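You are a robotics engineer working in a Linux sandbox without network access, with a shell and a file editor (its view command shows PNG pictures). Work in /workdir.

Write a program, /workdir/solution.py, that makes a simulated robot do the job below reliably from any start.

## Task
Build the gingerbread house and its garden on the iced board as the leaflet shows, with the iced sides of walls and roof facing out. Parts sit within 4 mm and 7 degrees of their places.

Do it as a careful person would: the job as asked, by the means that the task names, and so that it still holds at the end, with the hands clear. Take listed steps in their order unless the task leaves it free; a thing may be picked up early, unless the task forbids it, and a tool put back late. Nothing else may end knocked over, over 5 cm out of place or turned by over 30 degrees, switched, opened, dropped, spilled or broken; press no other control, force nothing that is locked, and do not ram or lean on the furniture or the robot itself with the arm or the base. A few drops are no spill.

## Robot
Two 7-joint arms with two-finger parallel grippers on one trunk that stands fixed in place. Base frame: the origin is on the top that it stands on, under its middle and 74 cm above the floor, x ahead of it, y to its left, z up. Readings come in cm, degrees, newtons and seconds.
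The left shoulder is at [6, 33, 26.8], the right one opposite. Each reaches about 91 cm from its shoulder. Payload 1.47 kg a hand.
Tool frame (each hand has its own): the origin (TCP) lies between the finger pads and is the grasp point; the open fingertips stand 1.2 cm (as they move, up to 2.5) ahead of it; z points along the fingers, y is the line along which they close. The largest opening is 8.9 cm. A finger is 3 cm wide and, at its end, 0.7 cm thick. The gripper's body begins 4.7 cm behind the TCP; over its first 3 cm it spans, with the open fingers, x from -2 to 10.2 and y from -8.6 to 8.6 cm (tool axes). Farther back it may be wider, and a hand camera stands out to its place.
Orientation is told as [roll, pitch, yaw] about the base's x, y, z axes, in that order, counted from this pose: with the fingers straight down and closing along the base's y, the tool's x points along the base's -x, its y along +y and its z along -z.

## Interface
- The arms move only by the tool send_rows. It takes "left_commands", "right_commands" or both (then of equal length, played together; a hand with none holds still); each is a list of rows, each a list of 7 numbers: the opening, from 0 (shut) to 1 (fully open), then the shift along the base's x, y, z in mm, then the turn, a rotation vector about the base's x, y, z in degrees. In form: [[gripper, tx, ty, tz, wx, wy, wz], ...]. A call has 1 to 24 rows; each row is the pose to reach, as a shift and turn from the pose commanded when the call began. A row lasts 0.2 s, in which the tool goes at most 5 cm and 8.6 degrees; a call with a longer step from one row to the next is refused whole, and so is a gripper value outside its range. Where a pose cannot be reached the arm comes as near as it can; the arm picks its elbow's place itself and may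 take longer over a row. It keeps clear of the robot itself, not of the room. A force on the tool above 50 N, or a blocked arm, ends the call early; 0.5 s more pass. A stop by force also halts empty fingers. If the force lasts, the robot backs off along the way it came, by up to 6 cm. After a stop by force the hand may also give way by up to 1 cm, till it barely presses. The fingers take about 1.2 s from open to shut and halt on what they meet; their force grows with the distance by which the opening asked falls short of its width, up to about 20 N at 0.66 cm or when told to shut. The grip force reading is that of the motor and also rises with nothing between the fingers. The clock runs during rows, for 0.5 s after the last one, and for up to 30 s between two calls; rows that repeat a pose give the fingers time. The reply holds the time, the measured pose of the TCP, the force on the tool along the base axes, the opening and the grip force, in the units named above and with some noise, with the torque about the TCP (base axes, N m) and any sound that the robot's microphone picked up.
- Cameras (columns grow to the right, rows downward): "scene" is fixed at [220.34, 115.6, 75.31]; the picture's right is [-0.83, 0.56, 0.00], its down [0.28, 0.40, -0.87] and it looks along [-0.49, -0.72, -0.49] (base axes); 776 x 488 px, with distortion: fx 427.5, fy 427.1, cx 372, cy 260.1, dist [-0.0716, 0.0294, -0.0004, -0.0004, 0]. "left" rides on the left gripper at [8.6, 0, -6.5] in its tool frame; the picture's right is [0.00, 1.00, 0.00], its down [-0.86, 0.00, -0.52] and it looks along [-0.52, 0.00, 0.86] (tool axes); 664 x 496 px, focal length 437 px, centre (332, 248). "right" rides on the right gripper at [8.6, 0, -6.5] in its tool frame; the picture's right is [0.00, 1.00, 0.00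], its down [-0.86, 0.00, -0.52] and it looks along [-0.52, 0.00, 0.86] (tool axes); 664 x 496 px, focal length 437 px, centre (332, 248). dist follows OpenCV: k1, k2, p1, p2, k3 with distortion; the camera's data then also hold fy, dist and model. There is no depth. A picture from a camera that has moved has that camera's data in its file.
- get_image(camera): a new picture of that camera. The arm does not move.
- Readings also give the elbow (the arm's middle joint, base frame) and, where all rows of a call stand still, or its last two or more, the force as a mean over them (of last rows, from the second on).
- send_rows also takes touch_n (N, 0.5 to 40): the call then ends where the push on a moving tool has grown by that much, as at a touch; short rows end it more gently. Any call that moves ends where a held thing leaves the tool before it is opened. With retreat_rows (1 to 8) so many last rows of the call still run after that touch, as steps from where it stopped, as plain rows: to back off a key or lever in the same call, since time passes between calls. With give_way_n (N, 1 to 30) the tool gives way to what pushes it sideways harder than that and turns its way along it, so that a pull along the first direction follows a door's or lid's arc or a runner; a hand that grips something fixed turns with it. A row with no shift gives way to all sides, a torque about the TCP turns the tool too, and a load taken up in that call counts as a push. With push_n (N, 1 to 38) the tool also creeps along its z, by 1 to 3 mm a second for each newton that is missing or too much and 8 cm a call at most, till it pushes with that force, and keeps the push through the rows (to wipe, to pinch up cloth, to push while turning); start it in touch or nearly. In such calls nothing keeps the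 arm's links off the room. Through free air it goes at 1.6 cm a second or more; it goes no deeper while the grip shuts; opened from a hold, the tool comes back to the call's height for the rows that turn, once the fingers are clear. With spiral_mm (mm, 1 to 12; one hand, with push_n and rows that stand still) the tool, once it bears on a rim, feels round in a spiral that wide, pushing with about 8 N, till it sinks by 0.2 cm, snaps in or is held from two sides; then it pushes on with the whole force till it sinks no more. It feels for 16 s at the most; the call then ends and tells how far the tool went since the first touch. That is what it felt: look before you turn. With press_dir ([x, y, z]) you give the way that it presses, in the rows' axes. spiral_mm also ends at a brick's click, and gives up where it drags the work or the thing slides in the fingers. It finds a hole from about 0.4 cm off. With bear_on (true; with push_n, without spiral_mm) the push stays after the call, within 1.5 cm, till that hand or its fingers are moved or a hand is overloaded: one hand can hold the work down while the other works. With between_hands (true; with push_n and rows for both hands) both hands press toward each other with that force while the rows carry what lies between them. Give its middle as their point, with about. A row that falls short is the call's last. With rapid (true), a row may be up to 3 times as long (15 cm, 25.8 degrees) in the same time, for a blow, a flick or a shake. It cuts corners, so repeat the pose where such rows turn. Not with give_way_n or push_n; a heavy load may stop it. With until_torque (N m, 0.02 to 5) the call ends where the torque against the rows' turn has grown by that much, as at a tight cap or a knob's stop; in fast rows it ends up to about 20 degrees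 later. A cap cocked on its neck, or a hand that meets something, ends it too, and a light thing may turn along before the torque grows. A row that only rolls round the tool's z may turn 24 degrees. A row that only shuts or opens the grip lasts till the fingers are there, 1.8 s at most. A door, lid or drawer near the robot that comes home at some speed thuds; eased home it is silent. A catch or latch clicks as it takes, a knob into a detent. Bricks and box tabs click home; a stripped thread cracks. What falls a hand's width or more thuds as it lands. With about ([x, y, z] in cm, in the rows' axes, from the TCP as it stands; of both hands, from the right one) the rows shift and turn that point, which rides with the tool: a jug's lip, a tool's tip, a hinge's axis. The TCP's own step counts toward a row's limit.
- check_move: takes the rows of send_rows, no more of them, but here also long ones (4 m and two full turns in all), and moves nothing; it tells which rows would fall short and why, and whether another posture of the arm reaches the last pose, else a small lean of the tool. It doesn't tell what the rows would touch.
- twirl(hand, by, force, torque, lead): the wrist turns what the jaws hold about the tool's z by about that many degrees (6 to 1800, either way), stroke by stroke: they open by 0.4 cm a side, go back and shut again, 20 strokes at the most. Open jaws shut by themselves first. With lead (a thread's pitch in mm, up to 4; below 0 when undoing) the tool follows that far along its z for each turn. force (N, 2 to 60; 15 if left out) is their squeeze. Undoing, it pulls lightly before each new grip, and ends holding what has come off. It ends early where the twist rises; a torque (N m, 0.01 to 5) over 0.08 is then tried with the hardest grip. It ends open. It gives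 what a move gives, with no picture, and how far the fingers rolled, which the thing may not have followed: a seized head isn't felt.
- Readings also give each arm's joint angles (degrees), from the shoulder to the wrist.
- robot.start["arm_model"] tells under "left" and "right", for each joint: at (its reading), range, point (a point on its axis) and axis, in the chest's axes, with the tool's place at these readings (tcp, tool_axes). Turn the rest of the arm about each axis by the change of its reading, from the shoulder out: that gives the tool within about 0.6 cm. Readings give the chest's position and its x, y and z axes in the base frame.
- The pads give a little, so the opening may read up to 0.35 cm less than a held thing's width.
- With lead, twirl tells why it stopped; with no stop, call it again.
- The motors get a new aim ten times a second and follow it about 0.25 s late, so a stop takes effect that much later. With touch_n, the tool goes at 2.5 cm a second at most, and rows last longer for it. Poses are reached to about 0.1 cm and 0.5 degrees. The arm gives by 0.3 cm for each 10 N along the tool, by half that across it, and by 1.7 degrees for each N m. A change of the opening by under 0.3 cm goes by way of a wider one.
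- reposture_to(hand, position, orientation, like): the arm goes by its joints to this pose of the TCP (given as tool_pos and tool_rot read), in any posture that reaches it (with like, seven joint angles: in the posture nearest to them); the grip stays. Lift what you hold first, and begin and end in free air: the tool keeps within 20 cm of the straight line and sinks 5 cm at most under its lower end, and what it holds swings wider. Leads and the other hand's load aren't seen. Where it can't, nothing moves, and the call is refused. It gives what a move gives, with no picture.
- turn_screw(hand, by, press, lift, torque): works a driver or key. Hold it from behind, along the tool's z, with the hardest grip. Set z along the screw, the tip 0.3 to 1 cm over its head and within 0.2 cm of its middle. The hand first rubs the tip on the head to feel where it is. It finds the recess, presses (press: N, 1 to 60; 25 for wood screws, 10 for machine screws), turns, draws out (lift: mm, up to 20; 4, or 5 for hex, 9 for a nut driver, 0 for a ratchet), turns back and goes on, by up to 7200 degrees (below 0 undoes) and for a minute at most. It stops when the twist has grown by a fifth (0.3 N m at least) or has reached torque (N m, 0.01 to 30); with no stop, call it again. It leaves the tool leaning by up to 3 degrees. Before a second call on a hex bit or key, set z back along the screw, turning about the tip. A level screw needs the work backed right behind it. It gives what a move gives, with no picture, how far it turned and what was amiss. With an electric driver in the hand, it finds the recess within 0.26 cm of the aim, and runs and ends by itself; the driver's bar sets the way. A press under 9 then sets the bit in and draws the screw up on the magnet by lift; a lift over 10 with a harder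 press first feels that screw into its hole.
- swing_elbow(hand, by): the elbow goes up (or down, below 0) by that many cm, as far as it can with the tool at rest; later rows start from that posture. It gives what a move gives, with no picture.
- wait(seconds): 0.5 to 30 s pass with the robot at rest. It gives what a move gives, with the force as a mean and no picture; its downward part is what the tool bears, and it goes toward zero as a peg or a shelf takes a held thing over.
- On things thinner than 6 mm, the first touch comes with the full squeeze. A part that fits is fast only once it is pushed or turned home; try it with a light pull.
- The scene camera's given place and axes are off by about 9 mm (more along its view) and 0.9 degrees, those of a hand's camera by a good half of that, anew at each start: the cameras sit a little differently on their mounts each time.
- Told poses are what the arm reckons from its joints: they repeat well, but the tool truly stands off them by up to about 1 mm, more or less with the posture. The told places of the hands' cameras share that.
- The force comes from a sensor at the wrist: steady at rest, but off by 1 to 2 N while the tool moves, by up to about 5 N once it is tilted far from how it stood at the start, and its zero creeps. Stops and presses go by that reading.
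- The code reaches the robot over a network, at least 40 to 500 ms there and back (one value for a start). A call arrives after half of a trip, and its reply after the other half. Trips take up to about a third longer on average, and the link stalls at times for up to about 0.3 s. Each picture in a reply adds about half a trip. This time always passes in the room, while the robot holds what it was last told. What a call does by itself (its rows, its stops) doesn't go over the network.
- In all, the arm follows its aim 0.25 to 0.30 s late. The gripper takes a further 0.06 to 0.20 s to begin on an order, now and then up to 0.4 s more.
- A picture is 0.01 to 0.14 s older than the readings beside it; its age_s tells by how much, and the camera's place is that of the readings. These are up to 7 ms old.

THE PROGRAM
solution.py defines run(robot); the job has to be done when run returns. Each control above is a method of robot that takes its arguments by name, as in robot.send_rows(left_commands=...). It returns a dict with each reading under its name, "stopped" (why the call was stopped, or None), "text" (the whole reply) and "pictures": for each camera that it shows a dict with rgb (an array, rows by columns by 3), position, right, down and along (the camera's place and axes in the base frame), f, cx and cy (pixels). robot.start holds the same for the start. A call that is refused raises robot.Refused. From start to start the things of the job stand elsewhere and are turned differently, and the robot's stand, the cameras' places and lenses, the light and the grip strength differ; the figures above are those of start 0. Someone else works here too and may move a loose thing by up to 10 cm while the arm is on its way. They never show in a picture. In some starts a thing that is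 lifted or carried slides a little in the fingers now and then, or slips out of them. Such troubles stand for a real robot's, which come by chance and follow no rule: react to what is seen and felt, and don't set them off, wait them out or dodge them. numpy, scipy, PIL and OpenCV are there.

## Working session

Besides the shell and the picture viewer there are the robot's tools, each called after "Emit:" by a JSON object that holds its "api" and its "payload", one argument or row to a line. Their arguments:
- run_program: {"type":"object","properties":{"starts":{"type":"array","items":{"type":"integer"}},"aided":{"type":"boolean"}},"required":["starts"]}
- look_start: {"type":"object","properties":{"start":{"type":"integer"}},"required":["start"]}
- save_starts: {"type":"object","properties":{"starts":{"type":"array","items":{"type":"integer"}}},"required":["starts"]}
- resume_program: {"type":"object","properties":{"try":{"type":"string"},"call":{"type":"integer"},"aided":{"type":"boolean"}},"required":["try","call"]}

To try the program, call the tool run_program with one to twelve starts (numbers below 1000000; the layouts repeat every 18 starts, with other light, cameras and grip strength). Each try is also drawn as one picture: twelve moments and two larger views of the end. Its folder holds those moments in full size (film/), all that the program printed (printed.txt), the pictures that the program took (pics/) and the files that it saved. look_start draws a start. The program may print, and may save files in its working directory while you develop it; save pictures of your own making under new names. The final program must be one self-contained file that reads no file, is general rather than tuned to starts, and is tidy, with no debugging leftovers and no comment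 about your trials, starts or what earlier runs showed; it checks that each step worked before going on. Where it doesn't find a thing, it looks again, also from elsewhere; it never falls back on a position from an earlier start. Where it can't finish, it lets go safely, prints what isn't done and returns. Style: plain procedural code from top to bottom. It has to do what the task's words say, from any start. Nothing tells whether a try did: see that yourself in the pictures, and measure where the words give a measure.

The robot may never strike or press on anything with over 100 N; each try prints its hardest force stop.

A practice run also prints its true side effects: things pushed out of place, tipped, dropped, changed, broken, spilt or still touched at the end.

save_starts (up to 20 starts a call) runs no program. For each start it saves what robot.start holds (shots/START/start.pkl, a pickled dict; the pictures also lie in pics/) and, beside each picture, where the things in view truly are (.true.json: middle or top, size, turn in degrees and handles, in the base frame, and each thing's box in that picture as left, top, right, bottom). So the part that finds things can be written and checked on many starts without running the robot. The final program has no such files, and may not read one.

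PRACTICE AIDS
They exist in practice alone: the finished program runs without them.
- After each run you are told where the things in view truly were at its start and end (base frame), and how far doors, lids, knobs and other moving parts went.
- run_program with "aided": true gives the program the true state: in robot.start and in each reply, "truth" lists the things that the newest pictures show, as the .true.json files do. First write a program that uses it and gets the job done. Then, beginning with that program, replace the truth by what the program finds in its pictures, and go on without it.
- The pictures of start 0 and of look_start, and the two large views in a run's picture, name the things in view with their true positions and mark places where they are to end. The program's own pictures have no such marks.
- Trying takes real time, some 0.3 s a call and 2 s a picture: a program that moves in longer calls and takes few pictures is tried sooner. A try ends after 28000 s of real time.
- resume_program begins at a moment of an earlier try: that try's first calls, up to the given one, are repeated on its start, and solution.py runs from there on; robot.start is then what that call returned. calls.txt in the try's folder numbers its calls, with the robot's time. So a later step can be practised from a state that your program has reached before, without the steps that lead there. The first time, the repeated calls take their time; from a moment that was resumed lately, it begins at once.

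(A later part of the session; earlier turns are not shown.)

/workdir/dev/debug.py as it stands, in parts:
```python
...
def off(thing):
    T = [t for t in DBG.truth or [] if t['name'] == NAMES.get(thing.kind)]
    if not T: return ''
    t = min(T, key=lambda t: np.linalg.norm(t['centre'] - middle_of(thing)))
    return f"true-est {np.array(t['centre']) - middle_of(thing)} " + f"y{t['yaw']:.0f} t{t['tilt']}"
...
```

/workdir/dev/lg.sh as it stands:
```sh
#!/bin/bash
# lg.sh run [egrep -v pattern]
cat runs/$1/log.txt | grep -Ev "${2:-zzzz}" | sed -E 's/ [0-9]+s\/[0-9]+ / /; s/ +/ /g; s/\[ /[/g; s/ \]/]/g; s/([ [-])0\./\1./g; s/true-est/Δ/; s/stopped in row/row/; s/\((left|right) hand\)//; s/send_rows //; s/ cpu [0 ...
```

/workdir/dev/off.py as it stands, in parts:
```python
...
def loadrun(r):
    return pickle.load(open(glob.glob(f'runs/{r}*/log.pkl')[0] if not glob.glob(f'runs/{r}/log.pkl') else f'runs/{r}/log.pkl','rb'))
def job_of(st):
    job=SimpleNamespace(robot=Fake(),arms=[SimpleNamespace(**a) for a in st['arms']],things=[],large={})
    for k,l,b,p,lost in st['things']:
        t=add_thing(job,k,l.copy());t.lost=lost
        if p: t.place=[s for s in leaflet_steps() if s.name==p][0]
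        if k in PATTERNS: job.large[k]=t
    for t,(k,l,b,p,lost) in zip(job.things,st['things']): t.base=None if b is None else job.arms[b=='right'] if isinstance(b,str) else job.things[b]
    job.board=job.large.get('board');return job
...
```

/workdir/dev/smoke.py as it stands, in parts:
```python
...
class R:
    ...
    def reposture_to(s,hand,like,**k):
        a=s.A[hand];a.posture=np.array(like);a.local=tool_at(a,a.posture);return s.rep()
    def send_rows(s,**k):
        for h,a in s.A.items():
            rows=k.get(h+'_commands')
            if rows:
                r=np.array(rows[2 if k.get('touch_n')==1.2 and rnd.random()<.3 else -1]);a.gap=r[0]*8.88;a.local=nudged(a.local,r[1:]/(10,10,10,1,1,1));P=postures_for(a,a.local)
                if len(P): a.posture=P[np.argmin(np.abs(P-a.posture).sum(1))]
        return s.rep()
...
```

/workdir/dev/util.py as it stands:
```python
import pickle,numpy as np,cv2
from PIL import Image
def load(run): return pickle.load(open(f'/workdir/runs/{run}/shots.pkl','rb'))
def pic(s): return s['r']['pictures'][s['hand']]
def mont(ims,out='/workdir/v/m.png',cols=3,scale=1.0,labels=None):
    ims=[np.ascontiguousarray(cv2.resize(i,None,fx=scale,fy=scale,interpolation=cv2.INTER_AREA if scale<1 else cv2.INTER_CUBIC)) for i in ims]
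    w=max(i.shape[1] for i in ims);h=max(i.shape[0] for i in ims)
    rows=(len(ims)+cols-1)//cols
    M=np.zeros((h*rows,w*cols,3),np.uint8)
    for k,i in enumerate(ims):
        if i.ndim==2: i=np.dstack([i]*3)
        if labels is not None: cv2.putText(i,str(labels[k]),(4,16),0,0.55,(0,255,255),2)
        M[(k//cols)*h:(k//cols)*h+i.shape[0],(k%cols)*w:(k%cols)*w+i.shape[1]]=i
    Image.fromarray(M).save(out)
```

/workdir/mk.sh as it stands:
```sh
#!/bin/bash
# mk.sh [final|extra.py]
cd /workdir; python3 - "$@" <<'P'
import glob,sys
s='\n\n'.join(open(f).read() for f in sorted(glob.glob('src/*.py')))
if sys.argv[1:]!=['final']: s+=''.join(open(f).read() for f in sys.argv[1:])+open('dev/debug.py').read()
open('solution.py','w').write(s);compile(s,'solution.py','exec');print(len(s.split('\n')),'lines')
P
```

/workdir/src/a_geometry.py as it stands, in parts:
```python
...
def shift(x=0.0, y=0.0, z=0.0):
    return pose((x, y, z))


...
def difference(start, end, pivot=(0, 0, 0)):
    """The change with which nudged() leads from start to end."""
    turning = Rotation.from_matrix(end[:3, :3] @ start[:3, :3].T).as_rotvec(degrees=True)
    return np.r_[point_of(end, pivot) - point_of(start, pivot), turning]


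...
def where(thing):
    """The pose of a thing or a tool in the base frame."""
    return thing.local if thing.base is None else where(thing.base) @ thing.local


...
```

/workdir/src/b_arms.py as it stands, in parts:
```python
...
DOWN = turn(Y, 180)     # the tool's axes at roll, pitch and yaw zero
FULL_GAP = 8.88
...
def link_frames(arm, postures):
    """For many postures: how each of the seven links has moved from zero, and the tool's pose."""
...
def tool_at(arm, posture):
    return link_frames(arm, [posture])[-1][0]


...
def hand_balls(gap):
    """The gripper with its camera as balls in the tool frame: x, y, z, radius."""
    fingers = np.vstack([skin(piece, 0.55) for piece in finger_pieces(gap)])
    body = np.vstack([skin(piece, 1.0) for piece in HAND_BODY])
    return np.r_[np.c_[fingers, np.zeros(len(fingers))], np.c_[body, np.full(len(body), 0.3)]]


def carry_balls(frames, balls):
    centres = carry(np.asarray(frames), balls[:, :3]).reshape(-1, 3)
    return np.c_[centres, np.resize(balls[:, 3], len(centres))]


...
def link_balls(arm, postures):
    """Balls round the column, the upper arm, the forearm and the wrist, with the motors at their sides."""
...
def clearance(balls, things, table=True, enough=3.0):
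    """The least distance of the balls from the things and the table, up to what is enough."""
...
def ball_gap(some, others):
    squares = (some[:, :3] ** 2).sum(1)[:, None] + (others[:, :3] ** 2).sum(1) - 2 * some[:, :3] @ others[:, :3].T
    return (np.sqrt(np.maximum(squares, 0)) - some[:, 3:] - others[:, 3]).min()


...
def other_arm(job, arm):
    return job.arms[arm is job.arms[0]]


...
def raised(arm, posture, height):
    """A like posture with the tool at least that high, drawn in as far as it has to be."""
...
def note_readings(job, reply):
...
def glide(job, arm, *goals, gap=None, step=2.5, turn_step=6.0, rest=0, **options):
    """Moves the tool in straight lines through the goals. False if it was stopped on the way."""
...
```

View /workdir/v/m.png

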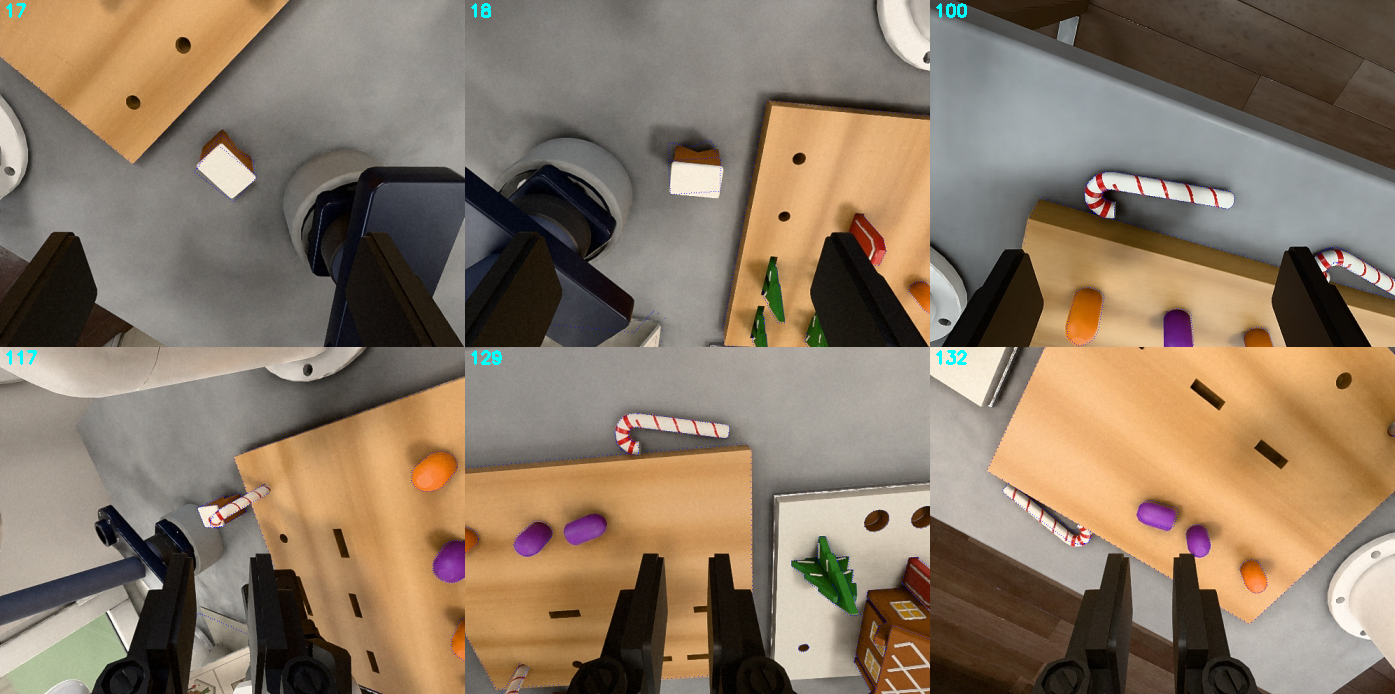

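View /workdir/runs/024_start8/film.png

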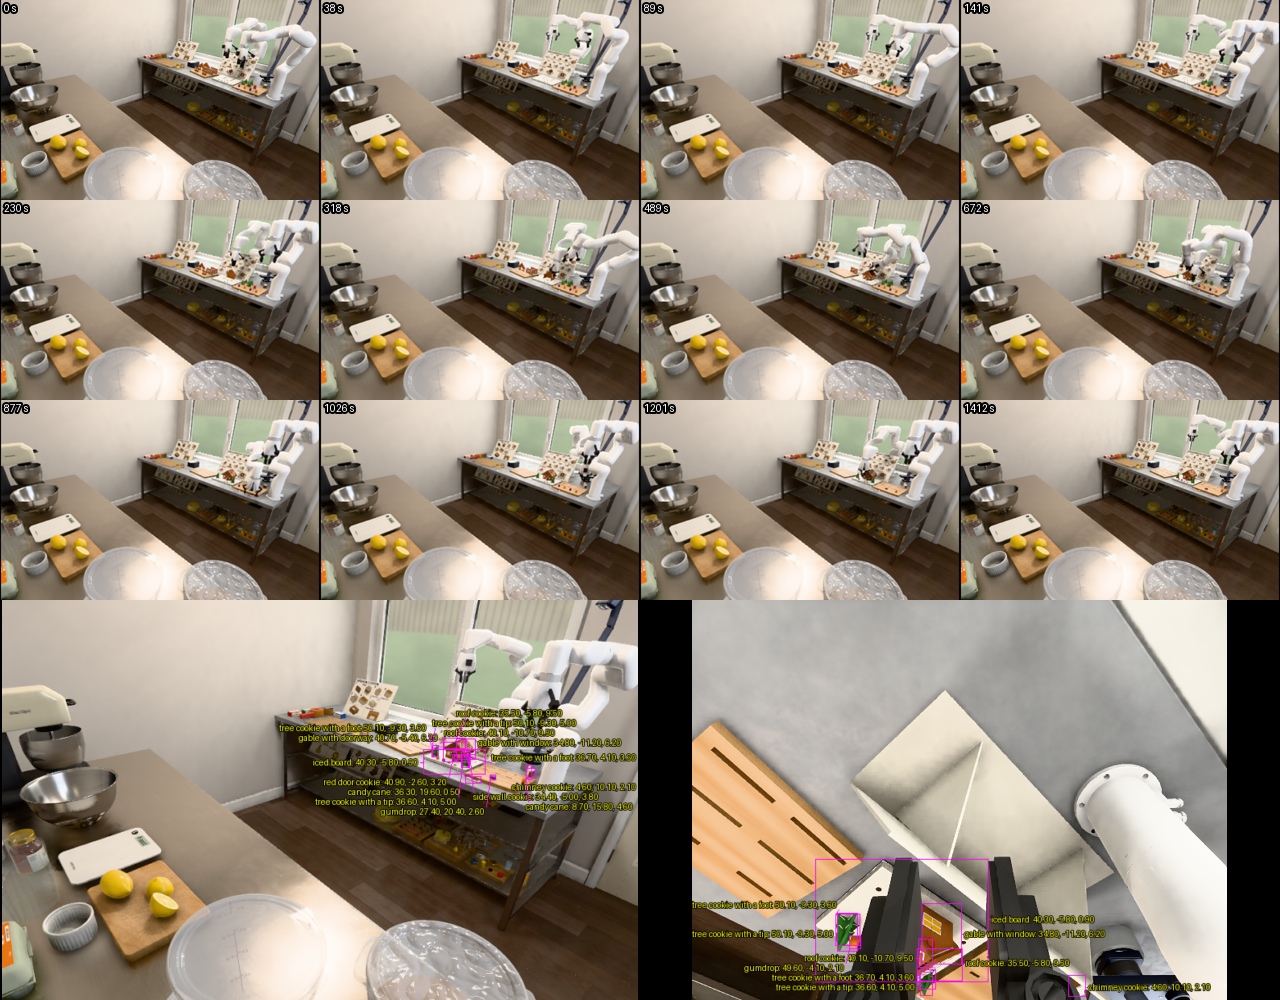

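```bash
cd /workdir && dev/lg.sh 024_start14 "fit fit_deck|settle|line_up|inspect" | awk '/FILL right tree tip/{f=1;next} f{print} /FILL right candy/{exit}' | head -70; echo; echo ==== 15;  dev/lg.sh 024_start15 "fit fit_deck|settle|line_up|inspect" | awk '/FILL right tree tip/{f=1;next} f{print} /FILL gumdrop 4/{exit}' | head -130
```

```text
[483 p115] next_move ===== left candy cane garden rack0 left w 8.00 1.50 3.94 4.92 gap 8.88 8.88 hover 1
[487 p116] fit still_there cane [116] 102/118 [-.03 -.04 -. . -. .12] Δ [-.04 -.02 .01] y-19 t90
[491 p117] agree reach_round cane [117] 91/103
[494 p117] grip True calls 3 8.03 7.55 16.20
[495 p117] take True 15.80 Δ [.01 -.07 -.01] y-19 t90
[499 p119] hold [119 118] 93/117 5/15 [-.06 .01 -.88] Δ [. -.06 -.04] y-45 t90
[507 p119] stop left [45.6 25.88 3.5] [.1 -.1 .3] 8.03 15.80 row 4 
[507 p119] push_home True [.03 -.03 .07]
[509 p121] hold [120 121] 66/117 13/14 [-.08 -.01 -.81] Δ [.08 -.07 .01] y-45 t90
[515 p123] put True Δ [.02 -.08 .09] y-45 t90
[515 p123] next_move ===== left candy cane garden rack1.2 left w .96 .20 1.75 3.23 gap 1.46 2.36 hover 2.20
[518 p124] fit still_there cane [124] 100/123 [.12 .03 -. -. . -.18] Δ [-.13 -.06 .06] y-45 t90
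[522 p125] agree reach_round cane [125] 72/113
[525 p125] grip True calls 3 .97 .51 18.20
[526 p125] take True 17.70 Δ [-.15 -.03 .06] y-46 t90
[531 p127] hold [127 126] 53/86 64/79 [.01 .02 .4] Δ [. . .07] y-31 t0
[535 p127] stop left [39.64 27.55 6.45] [-.3 .2 -.6] .97 18.30 row 7 
[535 p127] push_home False [-.02 -.01 1.]
[538 p129] hold [128 129] 49/86 68/80 [-. .05 .25] Δ [. .02 .15] y-31 t1
[543 p129] stop left [39.66 27.59 6.49] [-.3 -.1 -.3] .97 18.40 row 7 
[543 p129] push_home False [-.01 -.01 1.03]
[546 p131] hold [130 131] 59/88 56/79 [.03 .04 .83] Δ [-.02 .02 .17] y-31 t1
[555 p131] stop left [39.55 27.53 6.45] [-.3 .1 -.6] .97 18.40 row 7 
[555 p131] push_home False [-.03 -.08 .98]
[558 p133] hold [132 133] 40/85 60/81 [.01 .09 -.31] Δ [-.07 .16 .09] y-31 t1
[563 p133] stop left [39.71 27.55 6.48] [-.6 .1 -.3] .97 18.40 row 6 
[563 p133] push_home False [-.06 -.03 .99]
[566 p135] hold [134 135] 55/86 63/82 [-. -.03 .14] Δ [-.05 .16 .09] y-31 t0
[575 p135] stop left [39.66 27.66 6.64] [-.4 .1 .3] .97 18.50 row 5 
[575 p135] push_home False [-.06 .03 1.15]
[578 p137] hold [136 137] 55/85 61/79 [-.01 -.07 -.24] Δ [-.01 .06 .12] y-31 t0
[583 p137] stop left [39.67 27.5 5.39] [-.6 .2 .9] .97 18.50 row 16 
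[583 p137] push_home True [.03 .02 -.08]
[585 p139] hold [138 139] 58/82 35/56 [.06 -.08 .25] Δ [-.08 .02 .09] y-31 t1
[591 p141] put True Δ [-. -.02 .06] y-31 t1
[591 p141] next_move ===== left candy cane left candy cane right w .96 .00 .00 1.53 gap 2.36 2.36 hover 2.20
[595 p142] fit still_there cane [142] 93/101 [.03 -.02 -.01 .33 .58 .] Δ [.04 .01 .07] y-31 t1
[599 p143] agree reach_round cane [143] 107/115
[602 p143] grip True calls 3 .97 .51 17.40
[603 p143] take True 17.30 Δ [-.01 -.04 .07] y-30 t1
[608 p145] hold [145 144] 20/46 26/42 [-.06 -.02 -.99] Δ [-. .07 -.04] y-89 t1
[613 p145] stop right [43.47 -24.87 9.55] [-.2 .5 -.1] .97 17.60 row 5 
[613 p145] push_home False [.01 .05 1.08]
[616 p147] hold [146 147] 22/44 28/42 [-.04 -.02 -.69] Δ [-.09 .08 -.02] y-89 t0
[622 p147] stop right [43.54 -24.82 9.63] [-.1 .6 -.1] .97 17.90 row 4 
[622 p147] push_home False [.04 -.01 1.15]
[625 p149] hold [148 149] 22/45 25/42 [-.01 -.01 -.46] Δ [-.03 .11 .02] y-89 t0
[634 p149] stop right [43.42 -24.73 9.61] [.0 .7 .2] .97 17.80 row 4 
[634 p149] push_home False [.03 .02 1.16]
[637 p151] hold [150 151] 29/51 26/42 [-.01 -.02 -.42] Δ [-.07 .11 -.09] y-89 t1
[647 p151] stop right [43.64 -24.7 9.7] [-.7 .7 .0] .97 17.80 row 4 
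[647 p151] push_home False [.11 -.03 1.24]
[650 p153] hold [152 153] 30/53 26/41 [.04 -.01 -.03] Δ [-.07 .1 .01] y-89 t1
[655 p153] push_home True [.04 -.01 -.07]
[657 p155] hold [154 155] 14/34 15/16 [-.06 .02 .05] Δ [-.05 .07 .36] y-89 t2
[663 p157] put True Δ [-. -.22 -.03] y-89 t5
[663 p157] fit seen_at cane [156 157] 149/182 [.01 -.27 .01 3.62 .51 .15] Δ [-.01 .05 -.04] y-89 t5
[663 p157] sits_right True Δ [-. -.22 -.03] y-89 t5
[663 p157] FILL left candy cane True
[663 p157] next_move ===== right candy cane garden rack1.2 left w .96 .20 1.75 3.02 gap 1.46 2.36 hover 2.20
[667 p158] fit still_there cane [158] 101/116 [-.02 .02 -. . . -.01] Δ [.11 -.05 .] y174 t90
[671 p159] agree reach_round cane [159] 82/109
[674 p159] grip True calls 3 .97 .51 18.20
[675 p159] take True 18.00 Δ [.14 -.03 .01] y174 t90
[680 p161] hold [161 160] 53/87 65/82 [-.05 .08 .51] Δ [-.07 .09 .12] y-31 t0
[687 p161] stop left [39.71 27.62 6.6] [-.4 -.1 -.6] .97 18.10 row 7 
[687 p161] push_home False [.02 -.02 1.05]
[690 p163] hold [162 163] 57/86 66/80 [.02 -.01 -.02] Δ [-.02 .09 .11] y-31 t0
[699 p163] stop left [39.72 27.58 5.48] [-.4 .2 .0] .97 17.90 row 16 
[699 p163] push_home True [. -.04 -.05]

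==== 15
[854 p214] next_move ===== left candy cane garden rack0 left w .96 .00 1.55 6.12 gap 2.36 1.46 hover 1
[858 p215] fit still_there cane [215] 0/124 [. . . . . .] Δ [1.3 -5.75 .04] y-53 t90
[858 p215] still_there False Δ [1.3 -5.75 .04] y-53 t90
[858 p215] reach_round False Δ [1.3 -5.75 .04] y-53 t90
[860 p215] take False .10 Δ [1.3 -5.75 .04] y-53 t90
[864 p217] pin_down cane False [20.85 37.1 .43] [-.02 .74 -.68] Δ [1.75 -6.1 .07] y-53 t90
[871 p220] pin_down cane True [22.71 30.92 .53] [-. 1. .] Δ [-.11 .08 -.03] y-53 t90
[871 p220] find_again cane True Δ [-.11 .08 -.03] y-53 t90
[871 p220] next_move ===== left candy cane garden rack0 left w .96 .00 1.55 6.15 gap 2.36 1.46 hover 1
[874 p221] fit still_there cane [221] 109/124 [-.25 .12 -. . -. .34] Δ [.14 -.04 -.03] y-53 t90
[878 p222] agree reach_round cane [222] 73/90
[881 p222] grip True calls 3 .97 .51 11.00
[882 p222] take True 11.40 Δ [.1 .1 .05] y-53 t90
[883 p222] REFUSED reposture_to it found no way there; nothing moved
[888 p224] hold [224 223] 32/39 51/72 [-.19 .1 -.41] Δ [.35 .12 .08] y-91 t90
[892 p224] stop left [45.61 46.63 4.46] [-.2 .5 1.0] .97 11.40 row 3 
[892 p224] push_home True [.02 . .2]
[894 p226] hold [225 226] 25/39 38/69 [-.01 -.04 .21] Δ [.34 .1 -.01] y-91 t90
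[900 p228] put True Δ [.34 .07 .22] y-90 t90
[900 p228] next_move ===== left candy cane garden rack1.2 left w .96 1.00 2.53 6.28 gap 1.46 2.36 hover 2.20
[903 p229] fit still_there cane [229] 67/75 [.63 .1 . -. -. -.42] Δ [-.35 .06 .19] y-90 t90
[903 p229] still_there False Δ [-.35 .06 .19] y-90 t90
[903 p229] reach_round False Δ [-.35 .06 .19] y-90 t90
[905 p229] take False .10 Δ [-.35 .06 .19] y-90 t90
[913 p233] pin_down cane True [45.95 45.69 2.32] [-. 1. -.] Δ [-.05 .01 -.02] y-90 t90
[913 p233] find_again cane True Δ [-.05 .01 -.02] y-90 t90
[913 p233] next_move ===== left candy cane garden rack1.2 left w .96 1.00 1.50 3.93 gap 2.36 2.36 hover 2.20
[916 p234] fit still_there cane [234] 65/99 [-.11 -.02 -. -. . -.22] Δ [.05 .03 -.02] y-90 t90
[920 p235] agree reach_round cane [235] 60/102
[923 p235] grip True calls 3 .97 .51 18.40
[924 p235] take True 19.20 Δ [.02 .08 -.02] y-91 t90
[931 p237] hold [237 236] 61/96 87/110 [.01 .1 .14] Δ [-.04 .1 .18] y-121 t0
[937 p237] stop left [40.72 44.2 7.29] [-1.2 1.8 .5] .97 18.70 row 4 
[937 p237] push_home False [-.01 .04 1.19]
[940 p239] hold [238 239] 68/96 84/110 [-.04 .04 .06] Δ [.01 .1 .21] y-121 t0
[946 p239] stop left [40.73 44.22 7.3] [-.5 1.8 .5] .97 18.70 row 5 
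[946 p239] push_home False [-.01 .03 1.14]
[949 p241] hold [240 241] 66/95 89/110 [. .03 -.15] Δ [-.03 .12 .18] y-122 t0
[955 p241] stop left [40.81 44.19 6.74] [-.8 1.8 .7] .97 18.40 row 12 
[956 p241] stop left [40.83 44.18 6.2] [-.9 1.6 1.3] .97 18.70 row 8 
[956 p241] push_home True [.02 -.04 .04]
[958 p243] hold [242 243] 74/91 72/84 [-.07 .06 .02] Δ [-. .11 .36] y-121 t1
[964 p245] put True Δ [-.26 -.17 .22] y-121 t7
[964 p245] next_move ===== left candy cane left candy cane left w .96 .00 .00 1.29 gap 2.36 2.36 hover 2.20
[967 p246] fit still_there cane [246] 76/87 [-.29 -.23 -.13 4.93 -4.37 -1.06] Δ [-.1 -.1 .28] y-121 t7
[971 p247] agree reach_round cane [247] 91/108
[974 p247] grip True calls 3 .97 .51 11.70
[975 p247] take True 11.00 Δ [-.14 -.11 .25] y-122 t7
[980 p249] hold [249 248] 30/43 36/51 [.09 -.06 -.26] Δ [.05 . .24] y-97 t0
[985 p249] push_home True [-. .05 -.11]
[987 p251] hold [250 251] 8/26 20/27 [-.08 -.04 -.07] Δ [.01 -.02 .25] y-97 t0
[993 p253] put True Δ [-.04 -.28 .05] y-97 t5
[993 p253] fit seen_at cane [252 253] 157/188 [-.05 -.24 -.03 3.6 .02 -1.18] Δ [.01 -.04 .08] y-97 t5
[993 p253] sits_right True Δ [-.04 -.28 .05] y-97 t5
[993 p253] FILL left candy cane True
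[993 p253] next_move ===== right candy cane right candy cane left w .96 1.50 3.29 6.04 gap 2.36 1.46 hover 2.20
[997 p254] fit still_there cane [254] 111/120 [-.06 -.19 -. -. -. -.09] Δ [.03 .07 -.01] y11 t90
[1001 p255] agree reach_round cane [255] 67/86
[1004 p255] grip True calls 3 .97 .51 19.20
[1005 p255] take True 18.70 Δ [-.06 .09 -.03] y11 t90
[1006 p255] REFUSED reposture_to it found no way there; nothing moved
[1013 p257] hold [257 256] 23/30 44/57 [-.17 .19 2.41] Δ [-.18 -.03 .12] y82 t1
[1014 p257] put False Δ [-.2 .02 .13] y82 t1
[1014 p257] next_move ===== None garden rack0 left w .96 .00 .36 2.70 gap None 2.36 hover 1
[1015 p257] REFUSED reposture_to it found no way there; nothing moved
[1018 p257] travel FAILED right [-23.8 -32.3 -9.8 119.4 -5. 92.4 57.7] [59.44 40.62 7.91 88.73 -57.94 9.83 -36.]
[1018 p257] travel FAILED right [-23.8 -32.3 -9.8 119.4 -5. 92.4 57.7] [57.51 41.84 13.69 88.98 -104.72 17.22 4.]
[1019 p257] REFUSED reposture_to it found no way there; nothing moved
[1022 p259] hold [259 258] 22/27 20/62 [.17 -.11 .78] Δ [-.01 -.02 .17] y44 t88
[1027 p259] stop left [45.61 44.38 4.9] [-.7 1.6 .4] .97 19.90 row 4 
[1027 p259] push_home True [.04 -.03 .11]
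[1029 p261] hold [260 261] 24/25 21/57 [-.06 -.04 -.95] Δ [-.11 . .17] y45 t87
[1035 p263] put True Δ [-.01 -.06 .24] y44 t90
[1035 p263] next_move ===== right candy cane right candy cane left w .96 1.50 4.22 8.12 gap 1.46 2.36 hover 2.20
[1038 p264] fit still_there cane [264] 98/110 [.05 -.06 -. -. -. -1.4] Δ [-.09 -.01 .2] y44 t90
[1042 p265] agree reach_round cane [265] 46/88
[1045 p265] grip True calls 3 .97 .51 18.40
[1046 p265] take True 17.50 Δ [-.11 -.02 .13] y42 t90
[1051 p267] hold [267 266] 23/28 40/55 [-.11 .14 2.27] Δ [-.3 .06 .14] y82 t0
[1052 p267] put False Δ [-.29 -.02 .14] y82 t0
[1052 p267] next_move ===== None garden rack0 left w .96 .00 .51 2.85 gap None 2.36 hover 1
[1054 p267] travel FAILED right [-23.7 -32.1 -10. 119.3 -5.2 92.4 57.5] [60.26 40.2 6.94 89.29 -57.35 9.43 -36.]
[1054 p267] travel FAILED right [-23.7 -32.1 -10. 119.3 -5.2 92.4 57.5] [56.44 41.69 15.32 89.53 -105.39 18.08 4.]
[1057 p269] hold [269 268] 21/27 13/62 [.08 -.07 -.03] Δ [-.07 -.07 .38] y44 t88
[1063 p269] stop left [45.62 44.38 4.74] [-1.0 1.6 1.2] .97 18.60 row 5 
[1063 p269] push_home True [.04 -. -.06]
[1065 p271] hold [270 271] 21/24 26/56 [.03 -.1 -.99] Δ [-.1 -.02 .2] y44 t88
[1071 p273] put True Δ [-.04 -.03 .2] y43 t90
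[1071 p273] next_move ===== right candy cane right candy cane left w .96 1.50 4.22 8.13 gap 1.46 2.36 hover 2.20
[1074 p274] fit still_there cane [274] 98/110 [.04 -.07 -. -. -. -1.79] Δ [-.07 . .18] y43 t90
[1078 p275] agree reach_round cane [275] 47/87
[1081 p275] grip True calls 3 .97 .51 11.10
[1082 p275] take True .00 Δ [-1.3 1.01 -5.77] y57 t90
[1082 p275] holding False .47 .00
[1082 p275] put False Δ [-1.3 1.01 1.82] y57 t90
[1083 p275] stop reposture_to left [45.63 44.31 10.55] [-.8 1.7 .1] .47 .10 stopped : the held thing left the tool 
[1083 p275] posture off left 117.70
[1083 p275] travel FAILED left [13.2 23. -13.5 113.9 -27.1 78.1 145.7] [24.76 -4.5 -42.07 134.44 -7.74 43.6 28.]
[1087 p277] pin_down cane True [44.82 46.49 2.31] [-. 1. .] Δ [-.02 -.19 -.01] y57 t90
[1087 p277] find_again cane True Δ [-.02 -.19 -.01] y57 t90
[1087 p277] next_move ===== right candy cane right candy cane left w .96 1.50 3.67 7.59 gap 2.36 2.36 hover 2.20
[1090 p278] fit still_there cane [278] 104/119 [.06 -.16 -. -. -. .07] Δ [-.08 -.03 -.01] y57 t90
[1094 p279] agree reach_round cane [279] 42/87
[1097 p279] grip True calls 3 .97 .51 18.80
[1098 p279] take True 18.90 Δ [-.11 .01 -.09] y57 t90
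[1100 p279] REFUSED reposture_to it found no way there; nothing moved
[1105 p281] hold [281 280] 21/32 63/79 [-.38 .55 .43] Δ [-.43 .02 .23] y82 t1
[1106 p281] put False Δ [-.53 .1 .25] y82 t1
[1106 p281] next_move ===== None garden rack0 left w .96 .00 .00 3.97 gap None 2.36 hover 1
[1108 p281] travel FAILED right [-23.6 -32.1 -9.9 119.3 -5.2 92.5 57.7] [60.08 40.19 7.13 89.28 -57.46 9.5 -36.]
[1108 p281] travel FAILED right [-23.6 -32.1 -9.9 119.3 -5.2 92.5 57.7] [56.57 41.63 15.09 89.52 -105.29 17.94 4.]
[1113 p283] hold [283 282] 23/25 69/84 [.31 -.56 1.41] Δ [-.1 .04 .12] y44 t91
[1120 p283] stop left [45.45 44.46 4.79] [-.9 1.7 .7] .97 18.70 row 4 
[1120 p283] push_home True [-.04 -.01 .05]
[1122 p285] hold [284 285] 24/26 32/66 [.02 -.02 .88] Δ [-.11 .08 .16] y44 t90
[1127 p287] travel FAILED right [56.3 39.8 2.3 105.9 -33.2 -21.1 -81.6] [-27.88 -32.03 -7.03 119.57 -3.73 92.26 56.]
[1127 p287] travel FAILED right [56.3 39.8 2.3 105.9 -33.2 -21.1 -81.6] [-32.66 -31.79 -3.83 119.59 -2.02 92.14 144.]
[1130 p287] put True Δ [-.16 .06 .18] y45 t90
[1130 p287] next_move ===== right candy cane right candy cane left w .96 1.50 4.22 8.13 gap 1.46 2.36 hover 2.20
[1133 p288] fit still_there cane [288] 104/113 [-.07 -.02 -. -. -. -.36] Δ [-.07 .05 .18] y45 t90
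[1137 p289] agree reach_round cane [289] 47/85
[1140 p289] grip True calls 3 .97 .51 11.40
[1141 p289] take True 11.00 Δ [-.1 .01 .14] y44 t90
[1146 p291] hold [291 290] 16/26 57/77 [-.21 .25 .97] Δ [-.38 -.02 .18] y82 t1
[1147 p291] put False Δ [-.4 -.02 .2] y82 t1
[1147 p291] next_move ===== None garden rack0 left w .96 .00 .29 2.65 gap None 2.36 hover 1
[1149 p291] travel FAILED right [-23.6 -32.2 -9.8 119.4 -5.3 92.5 57.9] [60.12 40.19 7.18 89.21 -57.44 9.59 -36.]
[1149 p291] travel FAILED right [-23.6 -32.2 -9.8 119.4 -5.3 92.5 57.9] [57.03 41.57 14.56 89.45 -104.98 17.75 4.]
[1154 p293] hold [293 292] 20/21 64/81 [.19 -.32 -.92] Δ [-.08 .04 .11] y45 t89
[1159 p293] stop left [45.49 44.41 4.62] [-1.3 1.6 .7] .97 11.30 row 4 
```

```bash
cd /workdir && sed -n 268,274p runs/024_start8/calls.txt | cut -c1-400; grep -E "^\[(27[0-3]|46[0-2]|51[78]) " runs/024_start8/log.txt | cut -c1-260; grep -c REFUSED runs/024_*/log.txt; grep -h "stop send_rows" runs/024_*/log.txt | grep -v touch | sed -E 's/.*stopped/stopped/' | sed -E 's/[0-9.]+/N/g' | sort | uniq -c; grep -E "^\[(71[0-9]|72[0-9]|73[0-9]) " runs/024_start14/log.txt | cut -c1-200 | grep -v fit_deck
```

```text
268 543.5 s get_image
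269 546.6 s reposture_to
270 552.3 s send_rows
271 554.3 s send_rows
272 556.4 s send_rows
273 558.4 s send_rows
274 560.4 s send_rows
[270 547s/1587 p71] REFUSED reposture_to it found no way there; nothing moved
[271 552s/1592 p71] travel FAILED right [ 55.9  19.   27.3 115.9   5.7  63.1  36. ] [ 66.34  17.89  18.64 116.37   8.25  62.14  36.  ]
[271 552s/1592 p71] take False 0.10 true-est [ 0.07 -0.03  0.03] y-136 t0
[271 552s/1593 p71] next_move ===== chimney chimney right w 2.56 0.50 0.50 1.24 gap 3.96 3.96 hover 2.20
[272 552s/1594 p71] REFUSED reposture_to it found no way there; nothing moved
[273 554s/1595 p71] travel FAILED right [ 55.9  19.   27.4 116.    5.8  63.   36. ] [ 66.34  17.89  18.64 116.37   8.25  62.14  36.  ]
[273 554s/1595 p71] take False 0.00 true-est [ 0.07 -0.03  0.03] y-136 t0
[273 554s/1596 p71] next_move ===== chimney chimney right w 2.56 0.50 0.50 1.24 gap 3.96 3.96 hover 2.20
[460 891s/2198 p101] REFUSED reposture_to it found no way there; nothing moved
[462 898s/2209 p101] travel FAILED right [ 88.1  29.1 -12.5  99.8   4.7  46.4  88.6] [ 73.84  26.83   6.93 108.12  -4.34  45.26 116.  ]
[462 898s/2209 p101] put False true-est [0.1  0.13 0.01] y154 t84
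[462 898s/2209 p101] next_move ===== None house rack0 right w 8.10 0.00 1.43 2.43 gap None 8.88 hover 1
[517 996s/2399 p117] REFUSED reposture_to it found no way there; nothing moved
[518 1002s/2405 p117] travel FAILED right [  56.6   14.4   26.7  117.3    1.    55.4 -160. ] [  34.94   16.87   54.59  118.69  -17.28   52.58 -156.  ]
[518 1002s/2405 p117] take False 0.00 true-est [-0.22 -0.16  0.03] y-112 t5
[518 1002s/2406 p117] next_move ===== left candy cane left candy cane right w 0.96 0.00 0.00 1.51 gap 2.36 2.36 hover 2.20
runs/024_start10/log.txt:1
runs/024_start11/log.txt:0
runs/024_start14/log.txt:1
runs/024_start15/log.txt:5
runs/024_start16/log.txt:1
runs/024_start2/log.txt:5
runs/024_start7/log.txt:0
runs/024_start8/log.txt:28
      1 [N Ns/N pN]     stop send_rows left [N, N, N] [N, N, N] N N None ['heard: crash']
[711 1281s/2840 p168]   fit still_there cane [168] 95/102 [ 0.03 -0.01 -0.01  0.5   0.45 -0.45] true-est [ 0.06 -0.02  0.07] y-31 t1
[715 1289s/2851 p169]   agree reach_round cane [169] 116/121
[718 1295s/2860 p169]   grip True calls 3 0.97 0.51 18.90
[719 1297s/2864 p169] take True 19.30 true-est [ 0.07 -0.05  0.02] y-31 t1
[720 1301s/2871 p169]     stop reposture_to left [43.12, -2.72, 13.87] [-0.2, -0.1, 0.1] 0.53 0.20 stopped (left hand): the held thing left the tool 
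[720 1301s/2871 p169] holding False 0.53 0.20
[720 1301s/2871 p169] holding False 0.53 0.20
[720 1301s/2871 p169] put False true-est [-0.82  3.46  0.02] y94 t90
[725 1316s/2898 p171]   agree settle cane [170, 171] 180/191
[725 1316s/2898 p171]   fit settle cane [170, 171] 172/194 [ 0.01  0.01 -0.    0.   -0.   -0.14] true-est [ 0.01 -0.2   0.02] y94 t90
[725 1316s/2898 p171]   agree settle cane [170, 171] 177/194
[725 1316s/2898 p171] pin_down cane True [42.29  1.2   0.48] [ 0. -1. -0.] true-est [ 0.01 -0.2   0.02] y94 t90 cpu 2.1
[725 1316s/2898 p171] find_again cane True true-est [ 0.01 -0.2   0.02] y94 t90 cpu 3.6
[725 1316s/2946 p171] next_move ===== right candy cane garden rack0 left w 8.00 1.50 4.22 5.27 gap 8.50 8.88 hover 1 cpu 41.1
[729 1357s/2988 p172]   fit still_there cane [172] 55/112 [-0.1  -0.22  0.    0.    0.   -0.42] true-est [0.11 0.02 0.02] y94 t90
[733 1364s/2998 p173]   agree reach_round cane [173] 53/97
[736 1369s/3006 p173]   grip True calls 3 8.01 7.55 13.50
[737 1371s/3010 p173] take True 12.90 true-est [-0.07  0.05 -0.01] y94 t90
```

```bash
cd /workdir && cat > dev/t17.py <<'E'
exec(open('dev/off.py').read())
def parts_room(job,arm,q):
    column, upper, fore, wrist = link_balls(arm,[q]); hand=carry_balls(link_frames(arm,[q])[-1],hand_balls(FULL_GAP)[::5])
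    other=other_arm(job,arm); O=link_balls(other,[other.posture]); trunk=[job.things[0]]
    return np.array([clearance(b,trunk,False,30) for b in (upper,fore,wrist,hand)]+[ball_gap(b,column) for b in (wrist,hand)]+[ball_gap(b,O[0]) for b in (fore,wrist,hand)]+[ball_gap(b,O[1]) for b in (fore,wrist,hand)])
if __name__=='__main__':
    D=loadrun('024_start8')
    print('trunk: upper fore wrist hand | own col: wrist hand | other col: fore wrist hand | other upper')
    for k,qs in ((72,[[66.34,17.89,18.64,116.37,8.25,62.14,36],[55.9,19,27.3,115.9,5.7,63.1,36]]),(101,[[73.84,26.83,6.93,108.12,-4.34,45.26,116],[88.1,29.1,-12.5,99.8,4.7,46.4,88.6]]),(118,[[34.94,16.87,54.59,118.69,-17.28,52.58,-156],[56.6,14.4,26.7,117.3,1,55.4,-160]])):
        job=job_of(D['log'][k if k!=72 else 65]['state']);arm=job.arms[1]
        for q in qs: print(k,tool_at(arm,np.array(q))[:3,3],parts_room(job,arm,np.array(q)).round(1))
        print('   other',job.arms[0].posture)
    best=np.full(12,99.)
    for r in sorted(glob.glob('runs/024_*/log.pkl')):
        D=loadrun(r.split('/')[1]);b=np.full(12,99.)
        for l in D['log']:
            job=job_of(l['state'])
            for a in job.arms: b=np.minimum(b,parts_room(job,a,a.posture))
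        print(r,b.round(1))
E
python3 dev/t17.py; grep -B1 -A1 REFUSED runs/024_start{2,10,14,16}/log.txt | cut -c1-170
```

```text
trunk: upper fore wrist hand | own col: wrist hand | other col: fore wrist hand | other upper
72 [ 6.32 11.87 10.08] [12.9  4.2  4.6  4.4 32.4 33.7 13.2  5.8  5.8  8.4  3.1  7.6]
72 [ 7.97 11.69 10.37] [14.4  6.5  6.1  5.4 32.7 33.7 13.9  6.7  6.4  9.6  4.9  8.3]
   other [-27.9 -32.   -7.  119.5  -3.8  92.1  55.8]
101 [15.43 21.41  7.34] [10.2  5.4  8.9 11.  35.8 40.6 10.1  3.5  2.2  7.6  3.5  6.2]
101 [20.01 25.5  11.04] [ 7.4  3.4 12.4 17.8 38.8 44.3  9.8  4.2  3.3  7.   2.9  5.9]
   other [-28.2 -31.8  -6.8 119.4  -3.6  92.4  55.8]
118 [ 9.01 16.26 14.4 ] [16.   3.8  1.5  4.2 30.9 31.6 16.   5.7  4.2  9.9  2.2  3.6]
118 [10.37 14.82 12.82] [14.1  5.3  4.6  4.6 32.3 31.3 15.5  6.7  5.6 10.3  4.6  5.8]
   other [-27.9 -32.1  -7.  119.7  -3.6  92.1  56.1]
runs/024_start10/log.pkl [ 1.1  4.2  4.6  6.5  7.7  7.5 15.4  9.3  7.8  3.6  2.1  8.2]
runs/024_start11/log.pkl [ 1.   2.6  3.7  4.6  7.4 12.7 25.3 15.7  9.5 13.5  5.5  4.2]
runs/024_start14/log.pkl [ 1.   4.2  4.6  6.5 12.1 14.3 17.5  9.9 13.9 14.3  8.2 16.9]
runs/024_start15/log.pkl [ 1.2  3.8  3.8  4.6  4.2  2.5 17.9 11.1  8.5 10.6  3.1  7. ]
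runs/024_start16/log.pkl [ 0.8  3.3  3.8  4.4  8.5 13.4 22.2 17.8 18.2 14.9  6.9  7.3]
runs/024_start2/log.pkl [ 1.   4.4  4.5  6.5  3.7  2.  24.8 20.5 20.  11.2  7.6 10.8]
runs/024_start7/log.pkl [ 0.8  4.1  4.3  6.3  3.4 14.7 21.3 17.3 16.9  3.3  1.2 17.2]
runs/024_start8/log.pkl [ 0.3  1.6  1.9  2.   3.8  1.2  9.4  5.   6.3 10.9  6.5 10. ]
runs/024_start2/log.txt-[520 1023s/2436 p117] take True 17.80 true-est [-0.02  0.08  0.03] y-112 t90
runs/024_start2/log.txt:[521 1023s/2437 p117] REFUSED reposture_to it found no way there; nothing moved
runs/024_start2/log.txt:[523 1029s/2450 p117] REFUSED reposture_to it found no way there; nothing moved
runs/024_start2/log.txt-[525 1038s/2463 p117] travel FAILED left [-175.1  -40.5   85.2   72.5 -133.7  -52.9   30.2] [ -49.57   30.93    9.85  118.99   40.24   94.54 -156.
--
runs/024_start2/log.txt-[525 1038s/2464 p117] next_move ===== None garden rack0 left w 0.96 0.00 1.43 8.96 gap None 1.46 hover 1
runs/024_start2/log.txt:[526 1038s/2465 p117] REFUSED reposture_to it found no way there; nothing moved
runs/024_start2/log.txt-[532 1056s/2494 p119]   fit fit_deck garden rack [119] 104/105 [ 0.14  0.02  0.03 -0.01 -0.    0.07] 
--
runs/024_start2/log.txt-[556 1107s/2565 p125] take True 16.80 true-est [ 0.02 -0.07  0.04] y130 t90
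runs/024_start2/log.txt:[557 1107s/2566 p125] REFUSED reposture_to it found no way there; nothing moved
runs/024_start2/log.txt-[562 1120s/2589 p127]   fit fit_deck garden rack [127] 97/101 [-0.01  0.12  0.02  0.   -0.02 -0.06] 
--
runs/024_start2/log.txt-[681 1368s/3092 p158] take True 16.90 true-est [ 0.07 -0.03  0.  ] y175 t90
runs/024_start2/log.txt:[682 1368s/3095 p158] REFUSED reposture_to it found no way there; nothing moved
runs/024_start2/log.txt-[687 1384s/3128 p160]   fit fit_deck garden rack [160] 99/99 [ 0.01  0.14  0.02  0.   -0.02 -0.01] 
--
runs/024_start10/log.txt-[883 1682s/3545 p181] take True 13.60 true-est [-0.11 -0.   -0.03] y-41 t90
runs/024_start10/log.txt:[884 1682s/3546 p181] REFUSED reposture_to it found no way there; nothing moved
runs/024_start10/log.txt-[890 1702s/3585 p183]   fit fit_deck garden rack [183] 175/175 [-0.03  0.07 -0.02 -0.01  0.03  0.  ] 
--
runs/024_start14/log.txt-[765 1422s/3107 p181] take True 18.00 true-est [-0.08  0.09  0.09] y0 t90
runs/024_start14/log.txt:[766 1422s/3108 p181] REFUSED reposture_to it found no way there; nothing moved
runs/024_start14/log.txt-[771 1438s/3140 p183]   fit fit_deck garden rack [183] 40/40 [ 0.04 -0.04  0.   -0.    0.   -0.09] 
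--
runs/024_start16/log.txt-[515 986s/2380 p113] take True 18.80 true-est [-0.09 -0.07 -0.01] y19 t90
runs/024_start16/log.txt:[516 986s/2382 p113] REFUSED reposture_to it found no way there; nothing moved
runs/024_start16/log.txt-[521 1001s/2420 p115]   fit fit_deck garden rack [115] 14/15 [-0.03  0.11  0.02  0.   -0.    0.01] 
```

```bash
cd /workdir && cat > dev/e20.py <<'E'

def build(job, steps):
    L, R = job.arms; robot = job.robot
    def rep_to(arm, q):
        tool = tool_at(arm, q); angles = Rotation.from_matrix((tool @ DOWN)[:3, :3]).as_euler("xyz", degrees=True)
        try: note_readings(job, robot.reposture_to(hand=arm.hand, position=tool[:3, 3].tolist(), orientation=angles.tolist(), like=list(map(float,q)))); return True
        except robot.Refused as e: print('refused', e); return False
    def check(arm, tool):
        r = robot.check_move(**{arm.hand + '_commands': [[0.5] + (difference(where(arm), tool) * (10, 10, 10, 1, 1, 1)).tolist()]})
        print('  check', tool[:3,3], {k: v for k, v in r.items() if k not in ('pictures', 'truth')})
    for arm in job.arms: glide(job, arm, shift(z=max(0, 38 - where(arm)[2, 3])) @ where(arm), step=4)
    goals = [np.array(q) for q in ([66.34,17.89,18.64,116.37,8.25,62.14,36], [34.94,16.87,54.59,118.69,-17.28,52.58,-156], [73.84,26.83,6.93,108.12,-4.34,45.26,116])]
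    for ql in ([-27.9,-32,-7,119.5,-3.8,92.1,55.8], [-45,0,0,100,0,80,55.8]):
        print('left', ql, rep_to(L, np.array(ql, float)))
        for q in goals:
            print(' up', rep_to(R, raised(R, q, 30)), R.posture)
            check(R, tool_at(R, q))
            ok = rep_to(R, q); print(' goal', ok, R.posture)
            if not ok:
                rows = [[0.5] + (difference(where(R), tool_at(R, q)) * (10, 10, 10, 1, 1, 1) * k / 20).tolist() for k in range(1, 21)]
                try:
                    r = robot.send_rows(right_commands=rows); note_readings(job, r); print(r['text'][:300].split('time_s')[0], [l for l in r['text'].split('\n') if 'short' in l], where(R)[:3, 3])
                except robot.Refused as e: print(e)
            glide(job, R, shift(x=5, z=15) @ where(R))
E
./mk.sh dev/e20.py
```

```text
1955 lines
```

Emit:
{"api": "run_program", "payload": {
  "starts": [8],
  "aided": true
}}

```text
start 8: the program ran to its end; ended at 56 s after 46 calls; force stops 0; side effects: none; picture: runs/025_start8/film.png
truly, at the start (base frame, cm): iced board middle [40.3, -5.8, 0.9], turned 135.0 degrees; gable with doorway middle [65.6, -34.5, 6.2], turned 124.0 degrees; gable with window middle [59.4, -38.7, 6.2], turned 124.0 degrees; red door cookie middle [18.0, 17.3, 3.2], turned 135.0 degrees; chimney cookie middle [4.6, 10.1, 2.1], turned -136.0 degrees; side wall cookie middle [72.2, -30.0, 3.8], turned 124.0 degrees; roof cookie middle [57.7, -22.9, 4.4], turned 124.0 degrees; tree cookie with a foot middle [26.9, 7.8, 3.6], turned 135.0 degrees; tree cookie with a tip middle [22.6, 3.5, 3.8], turned 135.0 degrees; candy cane middle [36.3, 19.6, 0.5], turned -147.0 degrees; side wall cookie middle [64.3, -18.4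, 3.8], turned 124.0 degrees; roof cookie middle [51.5, -27.2, 4.4], turned 124.0 degrees; tree cookie with a foot middle [22.3, 12.4, 3.6], turned 135.0 degrees; tree cookie with a tip middle [18.0, 8.1, 3.8], turned 135.0 degrees; candy cane middle [26.7, 31.2, 0.5], turned -126.0 degrees; gumdrop middle [28.6, 18.7, 3.3], turned 135.0 degrees
truly, at the end (base frame, cm): iced board middle [40.3, -5.8, 0.9], turned 135.0 degrees; gable with doorway middle [65.6, -34.5, 6.2], turned 124.0 degrees; gable with window middle [59.4, -38.7, 6.2], turned 124.0 degrees; red door cookie middle [18.0, 17.3, 3.2], turned 135.0 degrees; chimney cookie middle [4.6, 10.1, 2.1], turned -136.0 degrees; side wall cookie middle [72.2, -30.0, 3.8], turned 124.0 degrees; roof cookie middle [57.7, -22.9, 4.4], turned 124.0 degrees; tree cookie with a foot middle [26.9, 7.8, 3.6], turned 135.0 degrees; tree cookie with a tip middle [22.6, 3.5, 3.8], turned 135.0 degrees; candy cane middle [36.3, 19.6, 0.5], turned -147.0 degrees; side wall cookie middle [64.3, -18.4, 3.8], turned 124.0 degrees; roof cookie middle [51.5, -27.2, 4.4], turned 124.0 degrees; tree cookie with a foot middle [22.3, 12.4, 3.6], turned 135.0 degrees; tree cookie with a tip middle [18.0, 8.1, 3.8], turned 135.0 degrees; candy cane middle [26.7, 31.2, 0.5], turned -126.0 degrees; gumdrop middle [28.6, 18.7, 3.3], turned 135.0 degrees
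ould fall short': 'row 1 (row 1: the arm would meet the other arm; short by 13.7 cm and 84.0 degrees; no clear posture reaches the last pose from here; it does with the tool turned by [-3.0, 15.0, 0.0] degrees about the base axes)'}
refused it found no way there; nothing moved
 goal False [ 49.7  16.   33.9 115.8   3.1  66.5  32.8]
 ['right hand out of reach, approached as far as the arm can: row 1 (row 1: the arm would meet the other arm; short by 0.7 cm and 4.0 degrees)'] [ 8.5  11.06 13.  ]
left [-45, 0, 0, 100, 0, 80, 55.8] True
 up True [57.7  7.5 26.9 96.2  9.7 92.3 40. ]
  check [ 6.32 11.87 10.08] {'stopped': None, 'text': 'every row is in reach', 'every row is in reach': ''}
 goal True [ 66.3  17.8  18.7 116.4   8.3  62.1  35.9]
refused it found no way there; nothing moved
 up False [ 61.2   9.5  17.7 101.    8.5  86.3  33.2]
  check [ 9.01 16.26 14.4 ] {'stopped': None, 'text': 'right hand would fall short: row 1 (row 1: the arm would meet the other arm; short by 10.1 cm and 129.0 degrees; another posture of the arm reaches the last pose)', 'right hand would fall short': 'row 1 (row 1: the arm would meet the other arm; short by 10.1 cm and 129.0 degrees; another posture of the arm reaches the last pose)'}
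 goal True [  34.4   17.2   55.3  118.2  -18.2   54.4 -151. ]
refused it found no way there; nothing moved
 up False [  33.7   16.4   55.8  117.9  -17.3   55.2 -151.8]
  check [15.43 21.41  7.34] {'stopped': None, 'text': 'right hand would fall short: row 1 (row 1: the arm would meet the other arm; short by 11.3 cm and 77.0 degrees; no clear posture reaches the last pose from here; it does with the tool turned by [13.0, -8.0, 0.0] degrees about the base axes)', 'right hand would fall short': 'row 1 (row 1: the arm would meet the other arm; short by 11.3 cm and 77.0 degrees; no clear posture reaches the last pose from here; it does with the tool turned by [13.0, -8.0, 0.0] degrees about the base axes)'}
refused it found no way there; nothing moved
 goal False [  33.7   16.4   55.8  117.9  -17.3   55.2 -151.8]
 ['right hand out of reach, approached as far as the arm can: row 1 (row 1: the arm would meet the other arm; short by 0.6 cm and 4.0 degrees)'] [ 9.43 15.81 15.07]
Not done: gable with the window, left wall, right wall, gable with the doorway, door, left roof, right roof, chimney, left tree foot, right tree foot, left tree tip, right tree tip, left candy cane, right candy cane, gumdrop 1, gumdrop 2, gumdrop 3, gumdrop 4
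[40 56s/89 p-1] END
```

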